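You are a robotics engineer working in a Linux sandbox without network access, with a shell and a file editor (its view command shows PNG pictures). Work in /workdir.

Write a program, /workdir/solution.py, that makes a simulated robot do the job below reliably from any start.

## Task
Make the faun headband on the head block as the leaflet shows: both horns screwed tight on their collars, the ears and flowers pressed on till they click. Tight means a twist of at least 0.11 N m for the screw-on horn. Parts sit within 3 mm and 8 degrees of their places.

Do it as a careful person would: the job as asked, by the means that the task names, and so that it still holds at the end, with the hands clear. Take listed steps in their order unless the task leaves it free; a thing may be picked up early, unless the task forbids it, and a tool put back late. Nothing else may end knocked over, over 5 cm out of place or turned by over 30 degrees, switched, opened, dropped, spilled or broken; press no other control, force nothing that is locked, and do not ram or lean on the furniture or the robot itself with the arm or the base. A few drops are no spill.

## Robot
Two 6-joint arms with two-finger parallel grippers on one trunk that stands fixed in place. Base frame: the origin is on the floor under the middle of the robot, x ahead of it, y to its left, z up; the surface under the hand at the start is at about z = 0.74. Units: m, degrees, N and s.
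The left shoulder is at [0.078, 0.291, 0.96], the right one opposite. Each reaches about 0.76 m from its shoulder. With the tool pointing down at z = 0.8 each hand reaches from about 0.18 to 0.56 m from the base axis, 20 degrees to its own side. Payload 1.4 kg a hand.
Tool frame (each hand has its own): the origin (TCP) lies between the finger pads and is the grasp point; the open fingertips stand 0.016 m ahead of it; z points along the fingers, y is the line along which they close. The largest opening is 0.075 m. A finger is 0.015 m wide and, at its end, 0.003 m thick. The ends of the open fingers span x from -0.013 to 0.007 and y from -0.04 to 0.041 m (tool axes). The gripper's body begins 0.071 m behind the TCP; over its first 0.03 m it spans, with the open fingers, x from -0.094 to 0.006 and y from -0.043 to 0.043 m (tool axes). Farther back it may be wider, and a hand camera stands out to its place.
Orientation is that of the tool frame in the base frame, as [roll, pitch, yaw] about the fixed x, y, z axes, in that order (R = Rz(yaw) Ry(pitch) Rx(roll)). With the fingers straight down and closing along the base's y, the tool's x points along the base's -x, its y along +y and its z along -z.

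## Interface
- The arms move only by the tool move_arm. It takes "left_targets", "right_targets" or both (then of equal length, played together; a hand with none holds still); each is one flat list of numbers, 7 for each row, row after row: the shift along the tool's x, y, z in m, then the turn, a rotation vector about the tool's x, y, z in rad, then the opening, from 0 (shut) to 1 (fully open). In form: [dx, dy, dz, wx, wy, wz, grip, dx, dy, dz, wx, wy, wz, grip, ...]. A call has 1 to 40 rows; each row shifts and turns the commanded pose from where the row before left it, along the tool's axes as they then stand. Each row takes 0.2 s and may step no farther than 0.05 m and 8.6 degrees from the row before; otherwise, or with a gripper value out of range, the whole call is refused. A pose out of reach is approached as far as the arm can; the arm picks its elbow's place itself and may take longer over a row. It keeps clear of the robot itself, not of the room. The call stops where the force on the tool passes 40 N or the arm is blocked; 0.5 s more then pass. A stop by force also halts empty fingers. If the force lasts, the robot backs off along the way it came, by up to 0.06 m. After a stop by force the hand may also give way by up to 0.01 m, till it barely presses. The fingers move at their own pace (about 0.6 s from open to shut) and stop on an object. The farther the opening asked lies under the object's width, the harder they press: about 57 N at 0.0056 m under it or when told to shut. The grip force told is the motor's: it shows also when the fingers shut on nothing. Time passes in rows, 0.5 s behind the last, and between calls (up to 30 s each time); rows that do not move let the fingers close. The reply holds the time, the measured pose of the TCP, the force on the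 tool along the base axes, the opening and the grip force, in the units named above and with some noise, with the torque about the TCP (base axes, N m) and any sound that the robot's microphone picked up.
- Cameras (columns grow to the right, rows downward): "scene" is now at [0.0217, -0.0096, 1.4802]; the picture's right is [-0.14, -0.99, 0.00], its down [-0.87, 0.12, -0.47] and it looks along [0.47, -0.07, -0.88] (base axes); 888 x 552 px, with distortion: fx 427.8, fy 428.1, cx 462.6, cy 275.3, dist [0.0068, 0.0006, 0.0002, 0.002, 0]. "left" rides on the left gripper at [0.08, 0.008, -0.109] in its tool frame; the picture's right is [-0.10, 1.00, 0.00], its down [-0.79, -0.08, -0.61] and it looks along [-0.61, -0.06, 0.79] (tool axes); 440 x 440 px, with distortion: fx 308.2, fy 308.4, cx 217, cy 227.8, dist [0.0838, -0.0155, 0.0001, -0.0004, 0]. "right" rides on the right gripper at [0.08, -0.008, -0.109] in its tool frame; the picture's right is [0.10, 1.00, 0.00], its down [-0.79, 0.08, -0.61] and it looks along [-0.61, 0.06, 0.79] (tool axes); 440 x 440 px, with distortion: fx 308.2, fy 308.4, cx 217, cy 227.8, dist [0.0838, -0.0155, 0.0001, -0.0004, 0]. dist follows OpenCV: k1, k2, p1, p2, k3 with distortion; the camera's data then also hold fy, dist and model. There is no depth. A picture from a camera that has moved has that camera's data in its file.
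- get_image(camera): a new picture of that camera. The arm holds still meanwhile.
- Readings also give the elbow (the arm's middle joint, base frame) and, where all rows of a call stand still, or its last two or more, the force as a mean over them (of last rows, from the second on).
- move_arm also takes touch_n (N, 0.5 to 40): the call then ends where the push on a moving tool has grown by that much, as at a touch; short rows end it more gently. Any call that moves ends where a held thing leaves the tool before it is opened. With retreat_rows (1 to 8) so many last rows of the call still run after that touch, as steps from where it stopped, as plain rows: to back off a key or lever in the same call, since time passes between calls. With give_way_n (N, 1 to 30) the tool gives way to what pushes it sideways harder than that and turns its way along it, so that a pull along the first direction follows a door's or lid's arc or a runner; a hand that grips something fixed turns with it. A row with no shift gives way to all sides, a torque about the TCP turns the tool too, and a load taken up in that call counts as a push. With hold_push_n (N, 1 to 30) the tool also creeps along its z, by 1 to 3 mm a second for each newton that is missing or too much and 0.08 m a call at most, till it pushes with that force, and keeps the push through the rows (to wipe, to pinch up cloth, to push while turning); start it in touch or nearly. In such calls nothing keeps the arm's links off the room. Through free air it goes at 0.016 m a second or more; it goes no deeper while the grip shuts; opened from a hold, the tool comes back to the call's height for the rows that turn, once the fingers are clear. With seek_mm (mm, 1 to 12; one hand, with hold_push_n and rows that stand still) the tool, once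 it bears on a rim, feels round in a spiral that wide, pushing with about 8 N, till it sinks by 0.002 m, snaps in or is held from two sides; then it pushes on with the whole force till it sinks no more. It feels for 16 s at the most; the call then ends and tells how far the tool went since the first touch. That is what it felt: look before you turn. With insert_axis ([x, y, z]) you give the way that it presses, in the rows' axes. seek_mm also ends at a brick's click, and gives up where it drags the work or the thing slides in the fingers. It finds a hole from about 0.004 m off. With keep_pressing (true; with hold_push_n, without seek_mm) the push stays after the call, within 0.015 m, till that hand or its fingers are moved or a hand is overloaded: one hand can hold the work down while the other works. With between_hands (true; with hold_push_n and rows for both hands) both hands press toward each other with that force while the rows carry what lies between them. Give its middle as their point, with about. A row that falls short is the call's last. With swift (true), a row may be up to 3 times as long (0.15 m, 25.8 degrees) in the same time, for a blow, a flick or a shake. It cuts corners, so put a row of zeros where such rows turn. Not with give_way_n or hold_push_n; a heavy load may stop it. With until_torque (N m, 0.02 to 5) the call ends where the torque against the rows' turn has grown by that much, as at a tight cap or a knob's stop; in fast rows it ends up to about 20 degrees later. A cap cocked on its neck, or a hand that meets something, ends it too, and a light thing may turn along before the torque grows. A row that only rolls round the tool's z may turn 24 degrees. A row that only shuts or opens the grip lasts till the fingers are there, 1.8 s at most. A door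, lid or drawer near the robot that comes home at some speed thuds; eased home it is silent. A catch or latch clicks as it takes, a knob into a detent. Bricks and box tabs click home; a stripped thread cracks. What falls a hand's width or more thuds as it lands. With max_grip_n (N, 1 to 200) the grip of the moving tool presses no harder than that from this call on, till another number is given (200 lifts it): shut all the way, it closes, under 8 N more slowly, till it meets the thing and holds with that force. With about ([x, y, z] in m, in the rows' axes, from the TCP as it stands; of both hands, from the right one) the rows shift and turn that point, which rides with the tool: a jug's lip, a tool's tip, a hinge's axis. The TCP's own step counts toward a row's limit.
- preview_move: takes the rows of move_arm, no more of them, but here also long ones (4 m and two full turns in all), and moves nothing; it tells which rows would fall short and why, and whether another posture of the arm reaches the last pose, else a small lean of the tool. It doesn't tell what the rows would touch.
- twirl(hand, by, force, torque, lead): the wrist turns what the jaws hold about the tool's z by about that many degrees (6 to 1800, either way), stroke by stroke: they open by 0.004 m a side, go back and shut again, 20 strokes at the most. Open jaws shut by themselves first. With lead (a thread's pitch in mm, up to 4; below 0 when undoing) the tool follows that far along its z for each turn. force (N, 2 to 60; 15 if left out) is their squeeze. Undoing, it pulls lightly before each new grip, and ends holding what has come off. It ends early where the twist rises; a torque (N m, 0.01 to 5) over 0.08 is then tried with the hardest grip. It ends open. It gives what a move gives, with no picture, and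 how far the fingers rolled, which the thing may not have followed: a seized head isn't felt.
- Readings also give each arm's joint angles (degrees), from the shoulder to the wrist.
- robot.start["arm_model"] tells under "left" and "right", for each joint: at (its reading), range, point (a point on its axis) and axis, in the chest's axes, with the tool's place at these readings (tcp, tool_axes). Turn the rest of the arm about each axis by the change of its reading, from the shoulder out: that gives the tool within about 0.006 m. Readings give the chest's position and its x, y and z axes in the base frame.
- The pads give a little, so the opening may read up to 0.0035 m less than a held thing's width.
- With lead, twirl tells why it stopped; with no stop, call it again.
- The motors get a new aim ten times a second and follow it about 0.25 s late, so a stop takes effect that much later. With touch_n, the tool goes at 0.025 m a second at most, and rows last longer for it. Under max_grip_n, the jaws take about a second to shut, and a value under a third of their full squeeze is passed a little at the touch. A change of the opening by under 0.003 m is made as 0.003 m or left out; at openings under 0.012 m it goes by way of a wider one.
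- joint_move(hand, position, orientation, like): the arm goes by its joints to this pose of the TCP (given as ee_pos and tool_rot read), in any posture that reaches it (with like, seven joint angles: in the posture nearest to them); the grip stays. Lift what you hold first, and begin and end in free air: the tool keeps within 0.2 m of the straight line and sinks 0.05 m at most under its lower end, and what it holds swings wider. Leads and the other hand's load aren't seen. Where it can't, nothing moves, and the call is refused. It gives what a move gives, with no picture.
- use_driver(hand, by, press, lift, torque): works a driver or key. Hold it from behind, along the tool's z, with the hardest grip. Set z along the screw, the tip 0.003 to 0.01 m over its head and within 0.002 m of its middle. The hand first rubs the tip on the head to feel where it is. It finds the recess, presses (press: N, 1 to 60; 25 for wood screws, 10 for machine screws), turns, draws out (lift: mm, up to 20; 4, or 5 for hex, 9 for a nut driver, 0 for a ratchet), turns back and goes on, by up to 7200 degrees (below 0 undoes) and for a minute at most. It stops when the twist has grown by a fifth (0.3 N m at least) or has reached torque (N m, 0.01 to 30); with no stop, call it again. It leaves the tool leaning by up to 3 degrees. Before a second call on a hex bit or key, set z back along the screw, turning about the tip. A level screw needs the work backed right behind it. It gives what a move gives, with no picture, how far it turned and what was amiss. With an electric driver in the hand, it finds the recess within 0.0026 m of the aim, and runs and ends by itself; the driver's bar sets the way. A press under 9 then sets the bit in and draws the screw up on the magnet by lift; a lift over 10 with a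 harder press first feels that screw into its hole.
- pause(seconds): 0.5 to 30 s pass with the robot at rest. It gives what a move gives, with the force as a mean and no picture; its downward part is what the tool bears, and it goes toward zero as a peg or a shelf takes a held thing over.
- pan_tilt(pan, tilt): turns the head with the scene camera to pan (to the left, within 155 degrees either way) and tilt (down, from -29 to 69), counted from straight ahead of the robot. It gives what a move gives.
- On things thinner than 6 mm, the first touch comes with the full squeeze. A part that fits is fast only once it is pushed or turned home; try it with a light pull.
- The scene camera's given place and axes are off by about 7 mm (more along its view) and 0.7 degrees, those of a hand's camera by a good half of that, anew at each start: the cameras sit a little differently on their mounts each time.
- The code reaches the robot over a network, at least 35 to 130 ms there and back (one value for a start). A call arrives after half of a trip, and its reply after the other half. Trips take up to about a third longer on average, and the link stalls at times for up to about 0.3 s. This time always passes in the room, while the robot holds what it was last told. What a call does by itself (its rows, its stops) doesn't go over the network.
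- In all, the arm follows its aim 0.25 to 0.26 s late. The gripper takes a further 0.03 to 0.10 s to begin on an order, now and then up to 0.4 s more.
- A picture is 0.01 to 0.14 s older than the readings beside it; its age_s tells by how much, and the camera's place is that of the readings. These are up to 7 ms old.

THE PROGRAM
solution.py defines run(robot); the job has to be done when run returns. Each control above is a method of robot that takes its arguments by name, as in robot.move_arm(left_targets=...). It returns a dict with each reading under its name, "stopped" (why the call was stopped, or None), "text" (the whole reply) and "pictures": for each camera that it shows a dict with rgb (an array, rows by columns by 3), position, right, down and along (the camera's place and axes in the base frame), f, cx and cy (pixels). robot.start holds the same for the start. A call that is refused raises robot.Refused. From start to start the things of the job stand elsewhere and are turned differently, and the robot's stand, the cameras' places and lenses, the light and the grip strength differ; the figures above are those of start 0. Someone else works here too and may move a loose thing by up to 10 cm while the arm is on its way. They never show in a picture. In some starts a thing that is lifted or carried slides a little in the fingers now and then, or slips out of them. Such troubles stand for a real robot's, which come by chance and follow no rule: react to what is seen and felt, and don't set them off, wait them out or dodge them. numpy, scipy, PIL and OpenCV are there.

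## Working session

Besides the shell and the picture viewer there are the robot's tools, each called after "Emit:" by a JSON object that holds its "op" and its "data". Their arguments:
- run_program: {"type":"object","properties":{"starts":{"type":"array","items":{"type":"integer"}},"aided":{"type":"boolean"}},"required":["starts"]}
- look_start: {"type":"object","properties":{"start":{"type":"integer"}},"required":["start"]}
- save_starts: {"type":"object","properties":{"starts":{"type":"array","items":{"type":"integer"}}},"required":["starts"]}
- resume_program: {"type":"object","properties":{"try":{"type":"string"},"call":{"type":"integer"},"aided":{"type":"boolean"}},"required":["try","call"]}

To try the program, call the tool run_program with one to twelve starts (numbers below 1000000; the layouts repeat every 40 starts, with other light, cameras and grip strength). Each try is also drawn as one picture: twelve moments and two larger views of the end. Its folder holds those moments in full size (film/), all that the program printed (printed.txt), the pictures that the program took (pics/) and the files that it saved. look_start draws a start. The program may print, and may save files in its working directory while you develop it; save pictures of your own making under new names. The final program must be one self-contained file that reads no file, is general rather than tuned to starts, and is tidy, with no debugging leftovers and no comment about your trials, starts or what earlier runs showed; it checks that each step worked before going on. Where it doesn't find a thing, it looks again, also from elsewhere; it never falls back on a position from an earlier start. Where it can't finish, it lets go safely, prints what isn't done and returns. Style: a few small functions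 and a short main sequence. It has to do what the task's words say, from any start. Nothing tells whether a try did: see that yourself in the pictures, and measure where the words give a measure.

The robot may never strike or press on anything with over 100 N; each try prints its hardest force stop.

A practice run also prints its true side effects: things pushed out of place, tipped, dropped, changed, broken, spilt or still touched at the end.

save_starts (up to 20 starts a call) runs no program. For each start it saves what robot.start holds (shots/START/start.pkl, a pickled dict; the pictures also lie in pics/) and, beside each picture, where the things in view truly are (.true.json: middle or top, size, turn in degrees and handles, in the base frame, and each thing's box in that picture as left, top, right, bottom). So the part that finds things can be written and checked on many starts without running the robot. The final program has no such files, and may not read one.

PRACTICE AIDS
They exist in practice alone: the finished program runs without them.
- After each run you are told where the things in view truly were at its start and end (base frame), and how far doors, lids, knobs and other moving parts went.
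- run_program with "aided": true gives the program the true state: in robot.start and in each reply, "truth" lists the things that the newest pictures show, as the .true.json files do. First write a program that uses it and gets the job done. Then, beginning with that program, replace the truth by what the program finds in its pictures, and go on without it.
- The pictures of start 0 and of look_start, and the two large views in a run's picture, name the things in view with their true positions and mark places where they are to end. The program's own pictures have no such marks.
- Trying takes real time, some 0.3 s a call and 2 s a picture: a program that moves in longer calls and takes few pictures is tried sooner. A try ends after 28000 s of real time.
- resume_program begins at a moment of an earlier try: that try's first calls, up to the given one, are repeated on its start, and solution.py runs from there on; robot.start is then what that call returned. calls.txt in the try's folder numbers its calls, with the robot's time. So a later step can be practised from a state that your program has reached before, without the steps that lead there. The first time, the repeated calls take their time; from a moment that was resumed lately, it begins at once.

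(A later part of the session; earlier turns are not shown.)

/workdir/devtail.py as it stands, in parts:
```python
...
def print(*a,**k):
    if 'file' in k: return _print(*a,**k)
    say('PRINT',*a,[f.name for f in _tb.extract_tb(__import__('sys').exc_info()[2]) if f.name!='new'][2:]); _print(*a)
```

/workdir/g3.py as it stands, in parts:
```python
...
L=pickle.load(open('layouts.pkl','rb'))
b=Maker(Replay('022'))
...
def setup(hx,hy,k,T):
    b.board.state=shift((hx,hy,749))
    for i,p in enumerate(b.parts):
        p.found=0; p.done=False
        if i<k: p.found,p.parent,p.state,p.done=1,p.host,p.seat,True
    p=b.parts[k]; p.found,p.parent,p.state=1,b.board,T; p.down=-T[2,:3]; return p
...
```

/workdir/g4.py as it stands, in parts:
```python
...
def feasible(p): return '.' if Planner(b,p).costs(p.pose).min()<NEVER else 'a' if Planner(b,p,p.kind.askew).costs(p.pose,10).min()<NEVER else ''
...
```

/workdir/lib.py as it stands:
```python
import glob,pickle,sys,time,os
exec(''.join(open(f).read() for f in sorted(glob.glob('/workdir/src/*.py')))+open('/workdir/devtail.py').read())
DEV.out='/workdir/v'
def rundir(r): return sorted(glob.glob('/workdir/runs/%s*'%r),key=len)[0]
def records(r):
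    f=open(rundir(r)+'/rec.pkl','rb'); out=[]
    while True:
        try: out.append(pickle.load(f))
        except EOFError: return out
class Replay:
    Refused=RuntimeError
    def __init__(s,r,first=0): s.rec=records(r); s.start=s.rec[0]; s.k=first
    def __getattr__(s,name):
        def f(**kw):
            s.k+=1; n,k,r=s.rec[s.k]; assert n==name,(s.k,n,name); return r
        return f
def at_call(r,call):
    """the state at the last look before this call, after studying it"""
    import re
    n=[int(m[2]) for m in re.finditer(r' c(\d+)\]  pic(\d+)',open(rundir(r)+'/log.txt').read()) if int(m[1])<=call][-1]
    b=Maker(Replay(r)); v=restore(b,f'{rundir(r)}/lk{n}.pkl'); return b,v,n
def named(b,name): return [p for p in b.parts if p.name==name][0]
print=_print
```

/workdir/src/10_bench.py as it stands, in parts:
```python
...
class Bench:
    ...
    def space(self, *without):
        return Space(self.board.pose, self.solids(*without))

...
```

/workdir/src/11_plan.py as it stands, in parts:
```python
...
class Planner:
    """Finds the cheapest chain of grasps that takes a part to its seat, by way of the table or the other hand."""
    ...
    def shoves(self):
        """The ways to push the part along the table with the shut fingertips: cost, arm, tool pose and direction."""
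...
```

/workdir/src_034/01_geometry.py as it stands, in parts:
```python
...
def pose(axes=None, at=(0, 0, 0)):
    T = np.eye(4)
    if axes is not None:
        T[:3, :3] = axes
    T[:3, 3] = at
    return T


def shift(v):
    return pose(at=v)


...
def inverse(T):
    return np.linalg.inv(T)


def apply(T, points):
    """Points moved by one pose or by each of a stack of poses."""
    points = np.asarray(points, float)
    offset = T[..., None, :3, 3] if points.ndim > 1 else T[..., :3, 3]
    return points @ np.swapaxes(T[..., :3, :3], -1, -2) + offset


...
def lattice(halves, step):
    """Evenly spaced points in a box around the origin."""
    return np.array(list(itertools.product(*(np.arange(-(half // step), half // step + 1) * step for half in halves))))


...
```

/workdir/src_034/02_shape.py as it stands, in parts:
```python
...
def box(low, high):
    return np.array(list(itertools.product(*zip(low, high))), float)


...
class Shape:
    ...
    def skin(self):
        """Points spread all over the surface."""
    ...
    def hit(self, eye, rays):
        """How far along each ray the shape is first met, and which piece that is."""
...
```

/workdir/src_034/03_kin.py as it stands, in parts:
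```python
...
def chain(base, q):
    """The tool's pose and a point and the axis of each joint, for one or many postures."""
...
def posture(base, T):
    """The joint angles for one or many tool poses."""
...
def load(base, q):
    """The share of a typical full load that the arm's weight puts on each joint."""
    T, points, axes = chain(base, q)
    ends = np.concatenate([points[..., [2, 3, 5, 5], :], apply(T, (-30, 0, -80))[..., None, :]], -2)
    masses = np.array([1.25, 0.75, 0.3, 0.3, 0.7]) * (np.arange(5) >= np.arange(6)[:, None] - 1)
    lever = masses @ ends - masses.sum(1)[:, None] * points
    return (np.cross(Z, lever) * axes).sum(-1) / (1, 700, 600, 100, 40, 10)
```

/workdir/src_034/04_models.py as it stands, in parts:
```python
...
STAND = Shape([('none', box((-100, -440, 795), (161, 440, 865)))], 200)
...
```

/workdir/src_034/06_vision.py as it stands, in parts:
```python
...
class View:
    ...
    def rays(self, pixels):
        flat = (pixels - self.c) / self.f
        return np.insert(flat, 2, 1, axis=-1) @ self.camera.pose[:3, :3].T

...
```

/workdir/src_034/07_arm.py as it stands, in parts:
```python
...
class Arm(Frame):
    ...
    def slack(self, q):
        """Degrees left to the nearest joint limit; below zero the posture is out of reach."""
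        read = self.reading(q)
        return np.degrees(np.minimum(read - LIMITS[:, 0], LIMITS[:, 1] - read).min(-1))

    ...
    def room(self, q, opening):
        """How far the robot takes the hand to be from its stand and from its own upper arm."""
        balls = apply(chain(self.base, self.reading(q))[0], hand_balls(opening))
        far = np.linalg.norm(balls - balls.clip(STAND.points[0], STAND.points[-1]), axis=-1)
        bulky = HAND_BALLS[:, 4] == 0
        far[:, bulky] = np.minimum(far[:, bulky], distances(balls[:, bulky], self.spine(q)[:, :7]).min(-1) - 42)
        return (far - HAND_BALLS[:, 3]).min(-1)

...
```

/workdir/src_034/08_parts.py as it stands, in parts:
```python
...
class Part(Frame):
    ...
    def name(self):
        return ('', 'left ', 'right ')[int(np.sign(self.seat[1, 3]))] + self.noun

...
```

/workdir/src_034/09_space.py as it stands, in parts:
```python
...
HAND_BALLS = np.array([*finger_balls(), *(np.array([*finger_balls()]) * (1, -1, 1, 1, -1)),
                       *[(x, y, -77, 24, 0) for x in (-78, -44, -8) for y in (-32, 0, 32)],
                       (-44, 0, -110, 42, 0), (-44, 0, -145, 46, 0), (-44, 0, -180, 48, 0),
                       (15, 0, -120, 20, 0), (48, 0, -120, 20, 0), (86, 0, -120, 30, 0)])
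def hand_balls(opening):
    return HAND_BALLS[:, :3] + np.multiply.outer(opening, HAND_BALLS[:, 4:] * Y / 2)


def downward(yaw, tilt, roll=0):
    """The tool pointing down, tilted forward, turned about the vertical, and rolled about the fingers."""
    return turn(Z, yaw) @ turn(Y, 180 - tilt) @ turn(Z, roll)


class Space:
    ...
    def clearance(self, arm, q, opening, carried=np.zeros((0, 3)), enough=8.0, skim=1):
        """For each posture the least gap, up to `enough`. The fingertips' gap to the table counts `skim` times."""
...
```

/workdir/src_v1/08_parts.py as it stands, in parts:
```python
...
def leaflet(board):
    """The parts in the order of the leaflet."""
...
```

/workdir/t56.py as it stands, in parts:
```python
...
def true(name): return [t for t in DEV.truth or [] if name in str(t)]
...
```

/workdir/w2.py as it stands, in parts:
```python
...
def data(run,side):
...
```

```bash
cd /workdir && export OMP_NUM_THREADS=1; cat > p2.py <<'E'
from p1 import *
from scipy.optimize import least_squares
S=[(chain(base,qs[rows[0]-2])[0],opening,name) for s,opening,name,base,qs,rows in D if rows and rows[0]>=9]
F=[(chain(base,qs[-1])[0],opening,name) for s,opening,name,base,qs,rows in D if not rows]
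T=np.array([s[0] for s in S]); O=np.array([s[1] for s in S],float)
TF=np.array([s[0] for s in F]); OF=np.array([s[1] for s in F],float)
fing=HAND_BALLS[HAND_BALLS[:,4]!=0]
def gap(B,T,O):
    balls=apply(T,B[:,:3]+np.multiply.outer(O,B[:,4:]*Y/2))
    return np.linalg.norm(balls-balls.clip(STAND.points[0],STAND.points[-1]),axis=-1)-B[:,3]
g0=gap(fing,T,O).min(1)
print('fingers only',np.percentile(g0,[0,5,25,50,75,90,100]).round(1))
for o in (0,38,51): print(o,np.percentile(g0[O==o],[0,5,25,50,60,70,75,90,100]).round(1))
def model(p):
    x0,x1,y,z,r,cx,cz,cr,cy=p
    return np.array([*fing,*[(x,yy,z,r,0) for x in (x0,(x0+x1)/2,x1) for yy in (-y,0,y)],(-44,0,-110,42,0),(-44,0,-145,46,0),(-44,0,-180,48,0),(15,0,-120,20,0),(48,0,-120,20,0),(cx,cy,cz,cr,0),(cx,-cy,cz,cr,0)])
def res(p):
    B=model(p)
    return np.r_[gap(B,T,O).min(1)-1,np.minimum(gap(B,TF,OF).min(1),0)]
for p0 in ([-78,-8,32,-86,16,86,-120,22,3],[-80,-8,32,-80,12,80,-125,15,8]):
  r=least_squares(res,p0,loss='soft_l1')
  print(r.x.round(1),r.cost)
  B=model(r.x); g=gap(B,T,O); k=g.argmin(1)
  for lab,sel in (('finger',k<len(fing)),('body',(k>=len(fing))&(k<len(fing)+9)),('mid',(k>=len(fing)+9)&(k<len(B)-2)),('cam',k>=len(B)-2)):
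    if sel.any(): print(lab,sel.sum(),np.percentile(g.min(1)[sel],[0,5,25,50,75,95,100]).round(1))
E
python p2.py
```

```text
698
fingers only [-4.7 -2.2 -0.4  1.   3.6 12.9 46.5]
0 [-2.4  0.7  4.5  9.9 11.2 12.9 13.6 18.4 44.4]
38 [-3.7 -2.4 -0.9  0.3  0.7  1.2  1.4  2.4 41.1]
51 [-4.7 -2.4 -0.9  0.3  0.7  1.2  1.4  2.3 46.5]
[-165.5   51.    91.1  -12.2  -79.9   75.9  -66.7  -31.9  -41.7] 1371.6643371062655
finger 470 [-4.7 -2.3 -0.6  0.6  2.   9.7 15.9]
mid 96 [-6.8 -5.6  1.3  6.   9.5 22.4 30.8]
[ -78.    27.8   72.3  -46.5   -1.   110.2 -111.6   -1.   -18. ] 360.7214186445992
finger 271 [-4.7 -2.5 -1.3 -0.4  0.3  0.8  1.9]
body 269 [1. 1. 1. 1. 1. 1. 1.]
mid 22 [-6.8 -6.7 -5.5 -3.4 -1.8 -0.5  0.5]
cam 4 [1. 1. 1. 1. 1. 1. 1.]
```

```bash
cd /workdir && export OMP_NUM_THREADS=1; cat >> p2.py <<'E'
print('----')
def show(p):
  B=model(p); g=gap(B,T,O); k=g.argmin(1); print(np.round(p,1))
  for lab,sel in (('finger',k<len(fing)),('body',(k>=len(fing))&(k<len(fing)+9)),('mid',(k>=len(fing)+9)&(k<len(B)-2)),('cam',k>=len(B)-2)):
    if sel.any(): print('  ',lab,sel.sum(),np.percentile(g.min(1)[sel],[0,5,25,50,75,95,100]).round(1), np.bincount(k[sel]-k[sel].min()) if lab=='mid' else '')
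r=least_squares(res,[-78,-8,25,-84,16,86,-120,22,3],loss='soft_l1',bounds=([-95,-20,5,-100,8,60,-140,10,0],[-60,10,40,-65,30,100,-100,35,20]))
show(r.x)
show([-78,-8,27,-86,16,86,-120,30,0])
show([-78,-8,22,-82,21,86,-120,30,0])
show([-78,-8,20,-77,24,86,-120,30,0])
E
python p2.py | sed -n '/----/,$p'
```

```text
----
[ -91.    -1.3   33.2  -75.6    8.    85.  -120.3   10.     0. ]
   finger 395 [-4.7 -2.3 -0.9  0.3  1.3  2.6 11.3] 
   body 111 [-5.1 -3.9 -1.6  1.1  2.4  3.7  5.2] 
   mid 22 [-6.8 -6.7 -5.5 -3.4 -1.8  1.   1.3] [10  7  0  0  5]
   cam 38 [-5.1 -3.5 -0.7  0.4  3.5 12.4 14.7] 
[ -78   -8   27  -86   16   86 -120   30    0]
   finger 326 [-4.7 -2.3 -0.8  0.4  1.6  3.1  6.9] 
   body 64 [-4.6 -3.6  0.   2.1  4.8  7.1  8.7] 
   mid 16 [-6.8 -6.8 -5.6 -4.4 -2.2  0.4  4.1] [6 7 0 0 3]
   cam 160 [-25.7 -21.4 -16.3 -10.5  -4.9   0.5   3.3] 
[ -78   -8   22  -82   21   86 -120   30    0]
   finger 317 [-4.7 -2.4 -0.8  0.3  1.5  2.9  4.5] 
   body 75 [-5.2 -4.3 -1.4  1.5  3.6  5.4  6.5] 
   mid 16 [-6.8 -6.8 -5.6 -4.4 -2.2 -1.4 -0.9] [7 7 0 0 2]
   cam 158 [-25.7 -21.5 -16.5 -10.6  -5.1   0.4   3.3] 
[ -78   -8   20  -77   24   86 -120   30    0]
   finger 299 [-4.7 -2.4 -0.9  0.3  1.4  2.6  4.5] 
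   body 100 [-8.7 -6.2 -3.2 -0.1  1.5  2.8  4.3] 
   mid 14 [-6.8 -6.8 -5.9 -5.1 -3.1 -1.5 -0.9] [6 7 0 0 1]
   cam 153 [-25.7 -21.6 -16.8 -10.9  -5.4  -0.    2.6] 
```

```bash
cd /workdir && cat g3.py; echo ------; cat g4.py; echo -----; cat g11.py; echo ----; cat fake.py; nproc
```

```text
from lib import *
L=pickle.load(open('layouts.pkl','rb'))
b=Maker(Replay('022'))
for a in b.arms: a.read=np.radians([55*a.sign,0,90,75,0,0]); a.correct(0*a.state,np.zeros(42))
b.leaflet.state=L[0]['leaflet']
def setup(hx,hy,k,T):
    b.board.state=shift((hx,hy,749))
    for i,p in enumerate(b.parts):
        p.found=0; p.done=False
        if i<k: p.found,p.parent,p.state,p.done=1,p.host,p.seat,True
    p=b.parts[k]; p.found,p.parent,p.state=1,b.board,T; p.down=-T[2,:3]; return p
pool={}
for s,d in L.items():
    for k,(f,T,seat) in enumerate(d['parts']):
        c=apply(T,b.parts[k].shape.centre)
        if k and f and abs(c[0])>125: pool.setdefault((b.parts[k].noun if k<7 else 'flower',int(np.sign(c[0]))),[]).append((k,T,c))
if __name__=='__main__':
    print({k:len(v) for k,v in pool.items()})
    print(np.sort([abs(c[1]) for v in pool.values() for k,T,c in v if c[0]<0]).round()); print(np.sort([abs(c[1]) for v in pool.values() for k,T,c in v if c[0]>0]).round())
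    rng=np.random.default_rng(0)
    for hx in map(int,sys.argv[1:]):
        side=-1 if hx<450 else 1
        for noun in ('collar','horn','ear','flower'):
            src=pool.get((noun,-1),[])+pool.get((noun,1),[]); out=[]
            for dy in (0,40,80,120,200,330):
                r=''
                for i in range(6):
                    k,T,c=src[rng.integers(len(src))]
                    if np.sign(c[0])!=side: T=turn(Z,180)@T; c=c*(-1,-1,1)
                    p=setup(hx,rng.choice([-75,-25,25,75,125]),k,shift((0,dy*rng.choice([-1,1])-c[1],0))@T)
                    r+='.' if Planner(b,p).costs(p.pose).min()<NEVER else 'a' if Planner(b,p,p.kind.askew).costs(p.pose,10).min()<NEVER else 'X'
                out.append(r)
            print(hx,noun,*out,flush=True)
------
from g3 import *
pool={}
for s,d in L.items():
    for k,(f,T,seat) in enumerate(d['parts']):
        c=apply(T,b.parts[k].shape.centre)
        if k and f and abs(c[0])>110: pool.setdefault((b.parts[k].noun if k<7 else 'flower',int(np.sign(c[0]))),[]).append((k,T,c,d['leaflet'],d['board'][0,3]))
def feasible(p): return '.' if Planner(b,p).costs(p.pose).min()<NEVER else 'a' if Planner(b,p,p.kind.askew).costs(p.pose,10).min()<NEVER else ''
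if __name__=='__main__':
    rng=np.random.default_rng(0); hard=[]
    print([(n,round(hx,-1),*c[:2].round().tolist(),round(lf[0,3])) for (n,s),v in pool.items() for k,T,c,lf,hx in v if s>0 and abs(c[1])<135])
    for hx in map(int,sys.argv[1:]):
        side=-1 if hx<450 else 1
        for noun in ('collar','horn','ear','flower'):
            src=pool[noun,side]; out=[]
            for dy in (0,40,80,120,200,330):
                r=''
                for i in range(6):
                    k,T,c,b.leaflet.state,_=src[rng.integers(len(src))]; case=hx,rng.choice([-75,-25,25,75,125]),k,shift((0,dy*rng.choice([-1,1])-c[1],0))@T
                    p=setup(*case); x=feasible(p)
                    if not x:
                        for o in b.parts[:k]: o.found=0
                        x='e' if feasible(p) else 'X'; hard.append((case,b.leaflet.state,x))
                    r+=x
                out.append(r)
            print(hx,noun,*out,flush=True)
    pickle.dump(hard,open(f'v/hard{sys.argv[1]}.pkl','wb'))
-----
from g6 import *
for case,lf,x in pickle.load(open(f'v/hard{sys.argv[1]}.pkl','rb'))[::2]:
    b.leaflet.state=lf; p=setup(*case)
    if p.noun in ('horn','ear'): continue
    out=[]
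    for band in (1,0):
        for o in b.parts[:case[2]]: o.found=band
        r=margins(p,p.kind.askew,1); out+=[r[0][:4] if r else None]
    print(*case[:2],p.noun,apply(p.state,p.shape.centre).round(),round(angle(p.pose[:3,2],Z)),round(lf[0,3]),*[o and f'{o[0]:.0f} {o[2]} {o[3]}' for o in out],sep=' | ',flush=True)
----
# dry run with an ideal robot and ideal sight: python fake.py start firstpart lastpart
from lib import *
from lib import _print
L=pickle.load(open('layouts.pkl','rb')); s=int(sys.argv[1]); DEV.out=f'/workdir/v/fake{s}'; os.makedirs(DEV.out,exist_ok=True)
class Fake:
    Refused=RuntimeError
    def __init__(f): f.start=records('022')[0]; f.t=0; f.w={'left':75,'right':75}; f.n=0
    def reply(f):
        r=dict(stopped=None,text='heard: click' if DEV.pushing else '',t=f.t); DEV.t=f.t; DEV.calls+=1
        for a in b.arms:
            q=posture(a.base,f.T[a.name]); fl=-a.sign
            r[a.name+'_joint angles']=np.insert(np.degrees(q)*(fl,1,1,1,fl,fl)+(0,0,0,0,90,0),2,0); r[a.name+'_ee_pos']=chain(a.base,q)[0][:3,3]/1000; r[a.name+'_width']=f.w[a.name]/1000; r[a.name+'_wrist_torque']=[0,0,.3]; r[a.name+'_finger_force']=r[a.name+'_ft_force']=0
        DEV.last=r; return r
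    def joint_move(f,**k): f.t+=.8; return f.reply()
    def move_arm(f,**k):
        for a in b.arms:
            for row in np.reshape(k.get(a.name+'_targets',[]),(-1,7)):
                f.T[a.name]=f.T[a.name]@from_twist([*row[3:6],*row[:3]*1000]); f.t+=.2
                f.w[a.name]=row[6]*75 if row[6]>0 else min(f.w[a.name],f.width.get(a.name,0))
        f.t+=.7; return f.reply()
LAG*=0; LAG_DOUBT*=0; STIFFNESS*=100
f=Fake(); b=Maker(f); d=L[s]; b.board.state=d['board']; b.leaflet.state=d['leaflet']; f.width={}
if len(sys.argv)>4: b.board.state=shift((int(sys.argv[4]),int(sys.argv[5]),749)); DEV.out+='_'.join(sys.argv[3:]); os.makedirs(DEV.out,exist_ok=True); s=sys.argv[1:]
for a in b.arms: a.read=np.radians([55*a.sign,0,90,75,0,0]); a.correct(0*a.state,np.zeros(42)); a.aim=a.pose
f.T={a.name:a.pose for a in b.arms}; first,last=int(sys.argv[2]),int(sys.argv[3])
for p,(fo,T,seat) in zip(b.parts,d['parts']): p.seat=seat; p.down=-T[2,:3]; p.found,p.parent,p.state=fo,b.board,T
nouns=[p.noun for p in b.parts]; b.parts.sort(key=lambda p:(nouns.index(p.noun),-p.seat[1,3]))
for p in b.parts[:first]: p.found,p.parent,p.state,p.done=1,p.host,p.seat,True
class V:
    def __init__(v,c): v.eye=c.pose[:3,3]; f.t+=2; f.n+=1; say(' look',c.name)
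    def shows(v,t): return True
Bench.look=lambda s,c:V(c)
def insp(s,p): s.peer(p.centre,[s.peer(p.centre,subject=p).eye],subject=p)
Bench.inspect=insp
def nosearch(s,p): raise Trouble('nowhere')
Bench.search=nosearch
wrap(Maker,'pinch',None,lambda s,a,p,t,w,fo:f.width.update({a.name:w-1}))
wrap(Maker,'poke',None,lambda s,p:f.width.clear())
def _st(s,a,h,t,testing=0): f.width[a.name]=31
Maker.has_arrived=lambda s,a,h:True
wrap(Maker,'stroke',None,_st)
t0=time.time()
for p in b.parts[first:last+1]:
    t=f.t
    try: b.fit_on(p)
    except Trouble as e: print(s,'FAILED',e); b.clear_away(); p.found,p.parent,p.state,p.done=1,p.host,p.seat,True
    _print(f'{p.noun[:3]}{f.t-t:.0f}',end=' ',flush=True)
if last==12: b.band.state=b.band.state@turn(Y,3); b.straighten(); b.clear_away()
_print('|',s,'t',round(f.t),'looks',f.n,'cpu',round(time.time()-t0))
2
```

```bash
cd /workdir && export OMP_NUM_THREADS=1; cat > g12.py <<'E'
from g4 import *
y,cam,marg=map(float,sys.argv[2:5])
body=(HAND_BALLS[:,2]==-77); HAND_BALLS[body,1]*=y/32; HAND_BALLS[-1,3]=cam
STAND.points[:,0]=np.where(STAND.points[:,0]>0,161-marg,STAND.points[:,0])
out={}
for case,lf,x in pickle.load(open(f'v/hard{sys.argv[1]}.pkl','rb')):
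    b.leaflet.state=lf; p=setup(*case)
    r=feasible(p) or ('s' if next(Planner(b,p).shoves(),None) else 'X')
    out[p.noun if case[2]<7 else 'flower']=out.get(p.noun if case[2]<7 else 'flower','')+r
print(sys.argv[1:],out)
E
(timeout 550 python g12.py 330 32 30 0 &  timeout 550 python g12.py 330 22 30 0; wait)
```

```text
['330', '22', '30', '0'] {'collar': 'XXXXXXXX', 'horn': 'XsXXsXXXXXXXsXXsXXssssssssssssssssssss', 'ear': 'XXXXXXXXaXXXsss', 'flower': 'aXX.X..aXaXX'}
['330', '32', '30', '0'] {'collar': 'XXXXXXXX', 'horn': 'XXXXXXXXXXXXXXXsXXssssssssssssssssssss', 'ear': 'XXXXXXXXXXXXsXs', 'flower': 'XXXXXXXXXXXX'}
```

```bash
cd /workdir && export OMP_NUM_THREADS=1; cat g6.py; cat > g13.py <<'E'
from g4 import *
y,cam=map(float,sys.argv[1:3])
body=(HAND_BALLS[:,2]==-77); HAND_BALLS[body,1]*=y/32; HAND_BALLS[-1,3]=cam
tips = box((-4.9, -2.4, 12.6), (7.1, 2.4, 12.6)); OR=[]; PAR=[]
for yaw,tilt,roll in itertools.product(range(0,360,10),range(0,81,8),range(-180,180,15)):
    T=downward(yaw,tilt,roll); c=apply(T,tips); OR.append(shift(-c[c[:,2]<c[:,2].min()+0.5].mean(0))@T); PAR.append((yaw,tilt,roll))
OR=np.array(OR); PAR=np.array(PAR)
def reach(p,at):
    sp=b.space(p,*b.arms); best=(-99,)
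    for a in b.arms:
        q=posture(a.base,shift(at)@OR); ok=np.flatnonzero(a.slack(q)>3)
        if not len(ok): continue
        g=sp.clearance(a,q[ok],0.0,enough=12,skim=5)
        best=max(best,(round(g.max(),1),a.name[0],*PAR[ok[g.argmax()]].tolist()))
    return best
if __name__=='__main__':
  d=L[8]; print(d['board'][:3,3].round(),[(b.parts[k].noun,apply(T,b.parts[k].shape.centre).round().tolist()) for k,(f,T,s) in enumerate(d['parts'])])
  for hy in (-125,-25,75):
    p=setup(330,hy,1,L[8]['parts'][1][1])
    for x in (-150,-165):
      print(hy,x,[ (dy,reach(p,np.array([330+x,hy+dy,748]))) for dy in (-60,-40,-20,0,20,40,60)],flush=True)
E
(timeout 550 python g13.py 32 30 > v/a1.txt &  timeout 550 python g13.py 22 30 > v/a2.txt; wait); cat v/a1.txt v/a2.txt | sed 's/np.float64//g'
```

```text
from g3 import *
def margins(p,gs,top=3,lifts=((0,0,SPARE),(0,12,SPARE),(0,BACK,SPARE),(10,0,3))):
  P=Planner(b,p,gs); tools=p.pose@gs.tools; out=[]
  for arm in b.arms:
    ok=np.flatnonzero(arm.slack(posture(arm.base,tools))>2); m=np.full(len(ok),99.); why=np.zeros((len(ok),2),int)
    for i,(up,back,spare) in enumerate(lifts):
        keep=m>-25; ok,m,why=ok[keep],m[keep],why[keep]
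        if not len(ok): break
        q=posture(arm.base,shift(up*Z)@tools[ok]@shift(-back*Z)); T,j,_=chain(arm.base,q)
        limbs=[j[:,k]+(j[:,k+1]-j[:,k])*s for k,s in ((1,.5),(1,.75),(2,0),(2,.25),(2,.5),(2,.75),(3,0),(4,0),(4,.8))]
        C=np.concatenate([apply(T,hand_balls(gs.widths[ok]+spare)),np.stack(limbs,1)],1); R=np.r_[HAND_BALLS[:,3],[50]*9]
        x,y,z=np.moveaxis(apply(P.space.to_board,C),-1,0); ob=np.maximum(abs(x)-135,abs(y)-420)
        g=[np.minimum(z+9,np.hypot(z.clip(0),ob.clip(0)))*1.,P.space.tree.query(C,distance_upper_bound=60)[0]]
        for corners,Tb in P.space.boxes: at=apply(Tb,C); g.append(np.linalg.norm(at-at.clip(corners[0],corners[-1]),axis=-1)-3)
        g=np.array(g)-R; g[0]*=np.where(R<5,20,5); g=np.moveaxis(g,0,1).reshape(len(ok),-1); mm=np.where(arm.slack(q)>2,g.min(1),-99); w=np.c_[np.unravel_index(g.argmin(1),(5,len(R)))]
        why[mm<m]=w[mm<m]; m=np.minimum(m,mm)
    for k in np.argsort(-m)[:top]: out.append((round(m[k],1),arm.name,['table','things','leaflet','stand','nb'][why[k,0]],(HAND_BALLS[why[k,1],:4].round().tolist() if why[k,1]<len(HAND_BALLS) else f'limb{why[k,1]-len(HAND_BALLS)}'),gs.widths[ok[k]],tools[ok[k]][:3,2],tools[ok[k]][:3,0]))
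  return sorted(out,key=lambda r:-r[0])
if __name__=='__main__':
  d=L[8]; b.leaflet.state=d['leaflet']
  for k in (1,2):
    T=d['parts'][k][1]; p=setup(330,-75,k,T)
    if p.centre[0]<200:
      print(p.centre,p.pose[:3,2])
      for band in (1,0):
        for o in b.parts[:k]: o.found=band
        for r in margins(p,p.kind.askew): print(band,*r)
[335. -74. 751.] [('headband', [145.0, 314.0, 59.0]), ('collar', [39.0, -229.0, 1.0]), ('collar', [-154.0, -33.0, -1.0]), ('horn', [175.0, -326.0, -4.0]), ('horn', [94.0, -187.0, 8.0]), ('ear', [-57.0, 268.0, 3.0]), ('ear', [63.0, -375.0, 1.0]), ('pink rose', [-144.0, 440.0, 3.0]), ('pink rose', [-94.0, -352.0, 9.0]), ('daisy', [113.0, -137.0, 8.0]), ('daisy', [-151.0, 322.0, 2.0]), ('sunflower', [-68.0, 332.0, 10.0]), ('red rose', [-29.0, -413.0, 7.0])]
-125 -150 [(-60, ((1.2), 'r', 120, 32, 150)), (-40, ((-3.0), 'r', 150, 40, 135)), (-20, ((-3.0), 'r', 150, 32, -120)), (0, ((-3.0), 'r', 220, 40, 135)), (20, ((-0.4), 'r', 230, 32, -180)), (40, ((3.1), 'r', 210, 32, 135)), (60, ((7.6), 'r', 220, 32, -180))]
-125 -165 [(-60, ((-3.0), 'r', 180, 32, -105)), (-40, ((-3.0), 'r', 180, 32, 105)), (-20, ((-3.0), 'r', 180, 32, 105)), (0, ((-3.0), 'r', 180, 32, 105)), (20, ((-3.0), 'r', 180, 32, -105)), (40, ((-3.0), 'r', 180, 32, 105)), (60, ((2.4), 'r', 220, 32, -165))]
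-25 -150 [(-60, ((1.9), 'l', 150, 24, -165)), (-40, ((-0.1), 'l', 130, 24, 165)), (-20, ((-3.0), 'r', 200, 40, -135)), (0, ((-3.0), 'r', 160, 40, 135)), (20, ((-0.4), 'r', 230, 32, -180)), (40, ((3.1), 'r', 210, 32, 135)), (60, ((7.6), 'r', 220, 32, -180))]
-25 -165 [(-60, ((-3.0), 'r', 180, 32, 105)), (-40, ((-3.0), 'r', 180, 32, 105)), (-20, ((-3.0), 'r', 180, 32, 105)), (0, ((-3.0), 'r', 180, 32, 105)), (20, ((-3.0), 'r', 180, 32, 105)), (40, ((-3.0), 'r', 180, 32, 105)), (60, ((2.4), 'r', 220, 32, -165))]
75 -150 [(-60, ((7.6), 'l', 140, 32, -180)), (-40, ((3.1), 'l', 150, 32, -135)), (-20, ((-0.4), 'l', 130, 32, -180)), (0, ((-3.0), 'r', 190, 40, -135)), (20, ((-3.0), 'r', 180, 40, -135)), (40, ((-3.0), 'r', 180, 24, 90)), (60, ((-1.2), 'r', 180, 24, 105))]
75 -165 [(-60, ((2.4), 'l', 140, 32, 165)), (-40, ((-3.0), 'r', 180, 32, 105)), (-20, ((-3.0), 'r', 180, 32, 105)), (0, ((-3.0), 'r', 180, 32, 105)), (20, ((-3.0), 'r', 180, 32, 105)), (40, ((-3.0), 'r', 180, 32, 105)), (60, ((-3.0), 'r', 190, 16, -165))]
[335. -74. 751.] [('headband', [145.0, 314.0, 59.0]), ('collar', [39.0, -229.0, 1.0]), ('collar', [-154.0, -33.0, -1.0]), ('horn', [175.0, -326.0, -4.0]), ('horn', [94.0, -187.0, 8.0]), ('ear', [-57.0, 268.0, 3.0]), ('ear', [63.0, -375.0, 1.0]), ('pink rose', [-144.0, 440.0, 3.0]), ('pink rose', [-94.0, -352.0, 9.0]), ('daisy', [113.0, -137.0, 8.0]), ('daisy', [-151.0, 322.0, 2.0]), ('sunflower', [-68.0, 332.0, 10.0]), ('red rose', [-29.0, -413.0, 7.0])]
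-125 -150 [(-60, ((6.9), 'r', 130, 32, -180)), (-40, ((-0.7), 'l', 210, 24, -60)), (-20, ((-3.0), 'r', 240, 16, -150)), (0, ((-0.0), 'r', 230, 32, 150)), (20, ((6.1), 'r', 220, 32, 135)), (40, ((7.6), 'r', 220, 32, 150)), (60, ((12.0), 'r', 210, 32, 135))]
-125 -165 [(-60, ((-1.6), 'r', 150, 40, -135)), (-40, ((-3.0), 'r', 140, 40, -135)), (-20, ((-3.0), 'r', 190, 16, -165)), (0, ((-3.0), 'r', 220, 40, 135)), (20, ((-3.0), 'r', 220, 40, 135)), (40, ((1.2), 'r', 220, 32, -180)), (60, ((3.1), 'r', 190, 32, 105))]
-25 -150 [(-60, ((6.7), 'l', 160, 24, -135)), (-40, ((4.1), 'l', 160, 24, -120)), (-20, ((-1.0), 'l', 130, 24, -180)), (0, ((-0.0), 'r', 230, 32, 150)), (20, ((6.1), 'r', 220, 32, 135)), (40, ((7.6), 'r', 220, 32, 150)), (60, ((12.0), 'r', 210, 32, 135))]
-25 -165 [(-60, ((3.1), 'l', 170, 32, -105)), (-40, ((0.9), 'l', 160, 32, -120)), (-20, ((-2.7), 'l', 150, 32, -135)), (0, ((-3.0), 'r', 220, 40, 135)), (20, ((-2.7), 'r', 210, 32, 135)), (40, ((1.2), 'r', 220, 32, -180)), (60, ((3.1), 'r', 190, 32, 105))]
75 -150 [(-60, ((12.0), 'l', 150, 32, -135)), (-40, ((7.6), 'l', 140, 32, -150)), (-20, ((6.1), 'l', 140, 32, -135)), (0, ((-0.0), 'l', 130, 32, -150)), (20, ((-3.0), 'r', 240, 16, -150)), (40, ((0.0), 'r', 170, 24, 75)), (60, ((4.2), 'r', 180, 24, 90))]
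75 -165 [(-60, ((3.1), 'l', 170, 32, -105)), (-40, ((1.2), 'l', 140, 32, -180)), (-20, ((-3.0), 'r', 170, 16, 165)), (0, ((-3.0), 'r', 190, 16, -165)), (20, ((-3.0), 'r', 170, 16, 165)), (40, ((-3.0), 'r', 170, 16, 165)), (60, ((-3.0), 'r', 190, 16, -165))]
```

```bash
cd /workdir && export OMP_NUM_THREADS=1; cat > g14.py <<'E'
from g4 import *
y,cam=map(float,sys.argv[2:4])
body=(HAND_BALLS[:,2]==-77); HAND_BALLS[body,1]*=y/32; HAND_BALLS[-1,3]=cam
tips = box((-4.9, -2.4, 12.6), (7.1, 2.4, 12.6)); OR=[]; PAR=[]
for yaw,tilt,roll in itertools.product(range(0,360,15),range(16,57,8),range(-180,180,20)):
    T=downward(yaw,tilt,roll); c=apply(T,tips); OR.append(shift(-c[c[:,2]<c[:,2].min()+0.5].mean(0))@T); PAR.append((yaw,tilt,roll))
OR=np.array(OR); PAR=np.array(PAR)
def margin(sp,pts,moves):
    tools=np.concatenate([shift(at)@OR for at in pts]); best=-3
    for a in b.arms:
        t=tools; m=np.full(len(t),9.)
        for by,back in moves:
            q=posture(a.base,shift(by)@t@shift(-back*Z)); ok=a.slack(q)>2; t,q,m=t[ok],q[ok],m[ok]
            if not len(t): break
            m=np.minimum(m,sp.clearance(a,q,0.0,enough=9,skim=5)); t,m=t[m>-3],m[m>-3]
        if len(t): best=max(best,m.max())
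    return best
def tops(p):
    inv=inverse(p.pose); out=[]
    for at in p.centre+lattice((40,40,0),9):
        eye=at+500*Z; rays=np.array([(0,0,-500),(3,0,-500),(-3,0,-500),(0,3,-500),(0,-3,-500)],float)
        d=p.shape.hit(apply(inv,eye),rays@p.pose[:3,:3])[0]*500
        if np.isfinite(d).all() and np.ptp(d)<3: out.append(eye-d[0]*Z)
    return out
cases=pickle.load(open(f'v/hard{sys.argv[1]}.pkl','rb'))
if sys.argv[1]=='330': cases=[((330,-75,2,L[8]['parts'][2][1]),L[8]['leaflet'],'8')]+cases
for case,lf,x in cases[::2]:
    b.leaflet.state=lf; p=setup(*case); sp=b.space(p,*b.arms); c=apply(p.state,p.shape.centre)
    if abs(c[1])>150: continue
    way=np.sign(c[1]+0.01*(0-case[1]))*Y; skin=apply(p.pose,p.shape.skin)-p.centre; il=skin[abs(skin[:,0])<10]
    beh=[p.centre+((il@way).min()-8)*way-2*Z+dx*X for dx in (0,8,-8)]; top=tops(p); O=np.zeros(3)
    std=[(O,0),(O,12),(O,30),(24*way,0),(48*way,0),(48*way,30)]; side=[(O,0),(6*Z,0),(24*way,0),(48*way,0),(48*way,30)]
    print(x,case[1],p.noun,c.round(),feasible(p) or '-','push %.0f'%margin(sp,beh,std),*(['drag %.0f side %.0f'%(margin(sp,top,std),margin(sp,top,side))] if top else []),len(top),flush=True)
E
(timeout 570 python g14.py 330 32 30 > v/a1.txt &  timeout 570 python g14.py 330 22 30 > v/a2.txt; wait); paste v/a1.txt <(sed 's/.*\]//' v/a2.txt)
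```

```text
8 -75 collar [-154.  -33.   -1.] - push -3 drag -1 side -1 9	 - push -2 drag 0 side 0 9
X -25 collar [-152.    0.    2.] - push -3 drag -3 side -3 9	 - push -3 drag 2 side 2 9
X 75 collar [-139.   -0.    2.] - push -3 drag -3 side -3 9	 - push -2 drag 5 side 5 9
X 75 collar [-177.   -0.   -4.] - push -3 drag -3 side -3 9	 - push -3 drag -3 side -3 9
X 125 horn [-115.   -0.   12.] - push -3 drag 5 side 5 7	 - push 2 drag 9 side 9 7
X 25 horn [-160.   -0.    5.] - push -3 0	 - push -3 0
X 25 horn [-160.   40.    5.] - push -3 0	 - push -3 0
X -75 horn [-172.  -40.    4.] - push -3 drag -3 side -3 7	 - push -3 drag 1 side 2 7
X 75 horn [-160.   40.    5.] - push -3 0	 - push -3 0
X -75 horn [-172.  -80.    4.] - push -3 drag 7 side 5 7	 - push -3 drag 9 side 8 7
e -25 horn [-160.   80.    5.] - push -2 0	 - push 5 0
X 25 horn [-153. -120.    2.] - push 2 drag 9 side 9 8	 - push 9 drag 9 side 9 8
X 125 horn [-172. -120.    4.] - push 6 drag 9 side 9 7	 - push 6 drag 9 side 9 7
X -75 ear [-145.   -0.    2.] - push -3 drag -1 side -1 17	 - push -3 drag 8 side 8 17
X -25 ear [-145.   -0.    2.] - push -3 drag -3 side -3 17	 - push -1 drag 2 side 3 17
X 125 ear [-151.    0.   -0.] - push -3 drag 1 side 1 16	 - push -3 drag 9 side 9 16
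X 25 ear [-134.   40.    3.] - push -3 drag 9 side 9 18	 - push 2 drag 9 side 9 18
X -25 ear [-145.   80.    2.] - push -1 drag 9 side 9 17	 - push 6 drag 9 side 9 17
X 25 ear [-151.  -80.   -0.] - push -3 drag 9 side 9 16	 - push 3 drag 9 side 9 16
X 125 ear [-145.  120.    2.] - push 9 drag 9 side 9 17	 - push 9 drag 9 side 9 17
X 25 red rose [-134.   -0.   11.] - push -3 drag -3 side -3 5	 a push -1 drag 4 side 4 5
X -25 daisy [-149.   -0.    2.] - push -3 drag -3 side -3 4	 - push -3 drag -3 side -3 4
X 125 red rose [-147.    0.    2.] - push -3 0	 - push -2 0
e 125 pink rose [-113.   40.   11.] - push -3 drag 5 side 3 5	 . push -0 drag 9 side 8 5
e 125 red rose [-132.   40.   12.] - push -3 drag 2 side 2 5	 - push -0 drag 9 side 8 5
X 75 daisy [-182.  -80.    1.] - push -3 drag -3 side -3 1	 - push -3 drag -3 side -3 1
X -75 horn [-146.    0.    7.] - push 9 drag 9 side 9 8	 - push 9 drag 9 side 9 8
X 125 horn [-119.    0.   11.] - push 9 drag 9 side 9 5	 - push 9 drag 9 side 9 5
X 25 horn [-136.   40.   12.] - push 9 drag 9 side 9 9	 - push 9 drag 9 side 9 9
X -25 horn [-136.   40.   12.] - push 9 drag 9 side 9 9	 - push 9 drag 9 side 9 9
X 25 horn [-160.  -80.    5.] - push 9 0	 - push 9 0
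```

```bash
cd /workdir && export OMP_NUM_THREADS=1; ls runs | grep -E "start(8|48)$"; ls shots | head -50 | tr '\n' ' '; python - <<'E'
import json,glob
for f in glob.glob('/workdir/shots/8/**/*scene*.true.json',recursive=True):
    for t in (lambda d: d if isinstance(d,list) else d.get('things',d))(json.load(open(f))): print(str(t)[:200])
E
cat > g15.py <<'E'
import sys; sys.argv=['','330','22','30']
src=open('g14.py').read().split('cases=')[0]; exec(src)
from scipy.optimize import minimize
def detail(sp,arm,q):
    T,j,_=chain(arm.base,q[None])
    limbs=[j[:,k]+(j[:,k+1]-j[:,k])*s for k,s in ((1,.5),(1,.75),(2,0),(2,.25),(2,.5),(2,.75),(3,0),(4,0),(4,.8))]
    C=np.concatenate([apply(T,hand_balls(0.)),np.stack(limbs,1)],1)[0]; R=np.r_[HAND_BALLS[:,3],[50]*9]
    nm=lambda k:(HAND_BALLS[k,:4].round().astype(int).tolist() if k<len(HAND_BALLS) else f'limb{k-len(HAND_BALLS)}')
    d,i=sp.tree.query(C); d=d-R; k=d.argmin(); s=np.linalg.norm(C-C.clip(STAND.points[0],STAND.points[-1]),axis=-1)-R
    return f'things {d[k]:.1f} {nm(k)} at {sp.tree.data[i[k]].round()} stand {s.min():.1f} {nm(s.argmin())} room {arm.room(q[None],np.zeros(1))[0]:.1f} slack {arm.slack(q):.0f} q {np.degrees(q).round()}'
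for band in (1,0):
  p=setup(330,-75,2,L[8]['parts'][2][1]); b.leaflet.state=L[8]['leaflet']
  for o in b.parts[:2]: o.found=band
  sp=b.space(p,*b.arms)
  for off in ((0,0),(9,0),(9,-9),(0,-9),(12,-12),(9,9)):
    at=p.centre+(*off,4.8); out=[]
    for a in b.arms:
        q=posture(a.base,shift(at)@OR); ok=np.flatnonzero(a.slack(q)>2)
        def f(x):
            T=downward(*x); c=apply(T,tips); q=posture(a.base,shift(at-c[c[:,2].argmin()])@T)
            t=detail(sp,a,q).split(); return -min(float(t[1]),float(t[t.index('stand')+1])-3,float(t[t.index('room')+1]),a.slack(q)-2)
        g=sp.clearance(a,q[ok],0.,enough=9,skim=5)
        for k in np.argsort(-g)[:3]:
            r=minimize(f,PAR[ok[k]]+.1,method='Nelder-Mead',options=dict(maxfev=150)); out.append((-r.fun,g[k],a,r.x))
    m,g,a,x=max(out,key=lambda o:o[0]); T=downward(*x); c=apply(T,tips)
    print(band,off,round(g,1),round(m,1),a.name,x.round(),detail(sp,a,posture(a.base,shift(at-c[c[:,2].argmin()])@T)),flush=True)
E
timeout 570 python g15.py
```

```text
018_start8
019_start8
0 1 10 11 12 13 14 15 16 17 18 19 2 20 21 22 23 24 25 26 27 28 29 3 30 31 32 33 34 35 36 37 38 39 4 5 6 7 8 9 {'name': 'vine headband', 'centre': [0.477, 0.235, 0.811], 'size': [0.19, 0.065, 0.132], 'yaw': -173.0, 'tilt': 4, 'foot_top_z': [0.738, 0.883], 'box': [314, 185, 365, 269]}
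{'name': 'moss collar', 'centre': [0.181, -0.108, 0.75], 'size': [0.038, 0.038, 0.01], 'yaw': -44.0, 'tilt': 16, 'foot_top_z': [0.738, 0.762], 'box': [509, 360, 529, 367]}
{'name': 'moss collar', 'centre': [0.374, -0.303, 0.754], 'size': [0.038, 0.038, 0.01], 'yaw': -84.0, 'tilt': 0, 'foot_top_z': [0.749, 0.758], 'box': [595, 263, 615, 281]}
{'name': 'screw-on horn', 'centre': [0.429, -0.261, 0.761], 'size': [0.034, 0.044, 0.074], 'yaw': 132.0, 'tilt': 103, 'foot_top_z': [0.731, 0.791], 'box': [563, 239, 601, 258]}
{'name': 'left faun ear', 'centre': [0.277, 0.194, 0.754], 'size': [0.074, 0.017, 0.05], 'yaw': 17.0, 'tilt': 90, 'foot_top_z': [0.741, 0.767], 'box': [342, 309, 377, 341]}
{'name': 'screw-on horn', 'centre': [0.51, -0.399, 0.752], 'size': [0.034, 0.044, 0.074], 'yaw': 85.0, 'tilt': 97, 'foot_top_z': [0.726, 0.778], 'box': [619, 198, 652, 229]}
{'name': 'right faun ear', 'centre': [0.4, -0.448, 0.754], 'size': [0.074, 0.017, 0.05], 'yaw': -59.0, 'tilt': 90, 'foot_top_z': [0.741, 0.767], 'box': [652, 252, 693, 267]}
{'name': 'red rose', 'centre': [0.308, -0.487, 0.761], 'size': [0.028, 0.028, 0.024], 'yaw': -171.0, 'tilt': 0, 'foot_top_z': [0.749, 0.773], 'box': [700, 289, 717, 302]}
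{'name': 'white daisy', 'centre': [0.182, 0.246, 0.752], 'size': [0.028, 0.028, 0.024], 'yaw': -107.0, 'tilt': 0, 'foot_top_z': [0.74, 0.764], 'box': [320, 369, 334, 374]}
{'name': 'white daisy', 'centre': [0.448, -0.21, 0.761], 'size': [0.028, 0.028, 0.024], 'yaw': -67.0, 'tilt': 0, 'foot_top_z': [0.749, 0.773], 'box': [550, 234, 563, 247]}
{'name': 'pink rose', 'centre': [0.187, 0.363, 0.752], 'size': [0.028, 0.028, 0.024], 'yaw': -100.0, 'tilt': 0, 'foot_top_z': [0.74, 0.764], 'box': [255, 368, 271, 376]}
{'name': 'pink rose', 'centre': [0.243, -0.426, 0.761], 'size': [0.028, 0.028, 0.024], 'yaw': -58.0, 'tilt': 0, 'foot_top_z': [0.749, 0.773], 'box': [679, 321, 695, 336]}
{'name': 'yellow sunflower', 'centre': [0.265, 0.256, 0.761], 'size': [0.028, 0.028, 0.024], 'yaw': 59.0, 'tilt': 0, 'foot_top_z': [0.749, 0.773], 'box': [317, 324, 332, 339]}
{'name': 'head block', 'centre': [0.33, -0.075, 0.824], 'size': [0.164, 0.164, 0.151], 'yaw': -90.0, 'tilt': 0, 'foot_top_z': [0.749, 0.9], 'box': [455, 238, 541, 336]}
{'name': 'headband board', 'centre': [0.33, -0.075, 0.754], 'size': [0.84, 0.27, 0.029], 'yaw': -90.0, 'tilt': 0, 'foot_top_z': [0.74, 0.769], 'box': [276, 233, 726, 373]}
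{'name': 'headband leaflet', 'centre': [0.594, -0.075, 0.873], 'size': [0.42, 0.193, 0.265], 'yaw': -92.0, 'tilt': 0, 'foot_top_z': [0.74, 1.005], 'box': [376, 75, 611, 229]}
1 (0, 0) -2.2 3.1 left [ 165.   25. -107.] things 3.3 [-44, 0, -145, 46] at [ 277. -142.  870.] stand 6.1 [-8, -22, -77, 24] room 6.1 slack 6 q [-68.  76.  38.  82.  20.  23.]
1 (9, 0) -0.8 5.9 left [ 162.   22. -109.] things 5.9 [-44, 0, -145, 46] at [ 277. -142.  870.] stand 8.9 [-8, -22, -77, 24] room 8.9 slack 8 q [-68.  74.  41.  80.  17.  23.]
1 (9, -9) -0.8 6.6 left [ 167.   22. -106.] things 6.6 [-44, 0, -145, 46] at [ 277. -142.  870.] stand 9.6 [-8, -22, -77, 24] room 9.6 slack 9 q [-68.  75.  39.  79.  18.  21.]
1 (0, -9) 1.3 4.0 left [186.  25. -83.] things 4.5 [-44, 0, -145, 46] at [ 277. -142.  870.] stand 7.0 [-8, -22, -77, 24] room 7.0 slack 20 q [-68.  68.  52.  68.  24.  25.]
1 (12, -12) 1.9 8.2 left [ 170.   21. -101.] things 8.2 [-44, 0, -145, 46] at [ 277. -142.  870.] stand 11.2 [-78, -22, -77, 24] room 11.2 slack 11 q [-68.  73.  41.  77.  17.  23.]
1 (9, 9) -0.0 4.5 left [ 162.   21. -109.] things 4.5 [-8, 22, -77, 24] at [ 260. -101.  830.] stand 7.5 [-78, -22, -77, 24] room 7.5 slack 13 q [-68.  69.  49.  75.  16.  23.]
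0 (0, 0) 2.5 6.9 left [188.  27. -81.] things 7.1 [-8, 22, -77, 24] at [ 262. -105.  826.] stand 9.9 [-8, -22, -77, 24] room 9.9 slack 23 q [-66.  65.  58.  65.  26.  26.]
0 (9, 0) 0.7 8.7 right [ 132.   35. -144.] things 8.7 limb7 at [ 319. -138.  851.] stand 11.8 [-8, -22, -77, 24] room 11.8 slack 15 q [ 23.  28. 147.  18. -33. 103.]
0 (9, -9) 8.1 11.4 right [ 137.   34. -140.] things 11.4 [-78, 22, -77, 24] at [ 241. -215.  753.] stand 14.4 [-8, -22, -77, 24] room 14.4 slack 17 q [ 22.  28. 145.  22. -31. 101.]
0 (0, -9) 2.5 9.0 left [190.  28. -82.] things 9.0 [-8, 22, -77, 24] at [ 262. -105.  823.] stand 12.0 [-8, -22, -77, 24] room 12.0 slack 21 q [-66.  67.  53.  67.  27.  23.]
0 (12, -12) 9.0 13.4 right [ 137.   33. -139.] things 13.4 [-78, 22, -77, 24] at [ 241. -216.  753.] stand 16.5 [-8, -22, -77, 24] room 16.5 slack 17 q [ 21.  28. 145.  23. -30. 101.]
0 (9, 9) 0.4 6.9 right [ 119.   37. -181.] things 6.9 [-85, -13, -65, 15] at [ 239. -214.  753.] stand 9.9 [-8, -22, -77, 24] room 9.9 slack 21 q [ 23.  29. 149.   6. -36.  82.]
```

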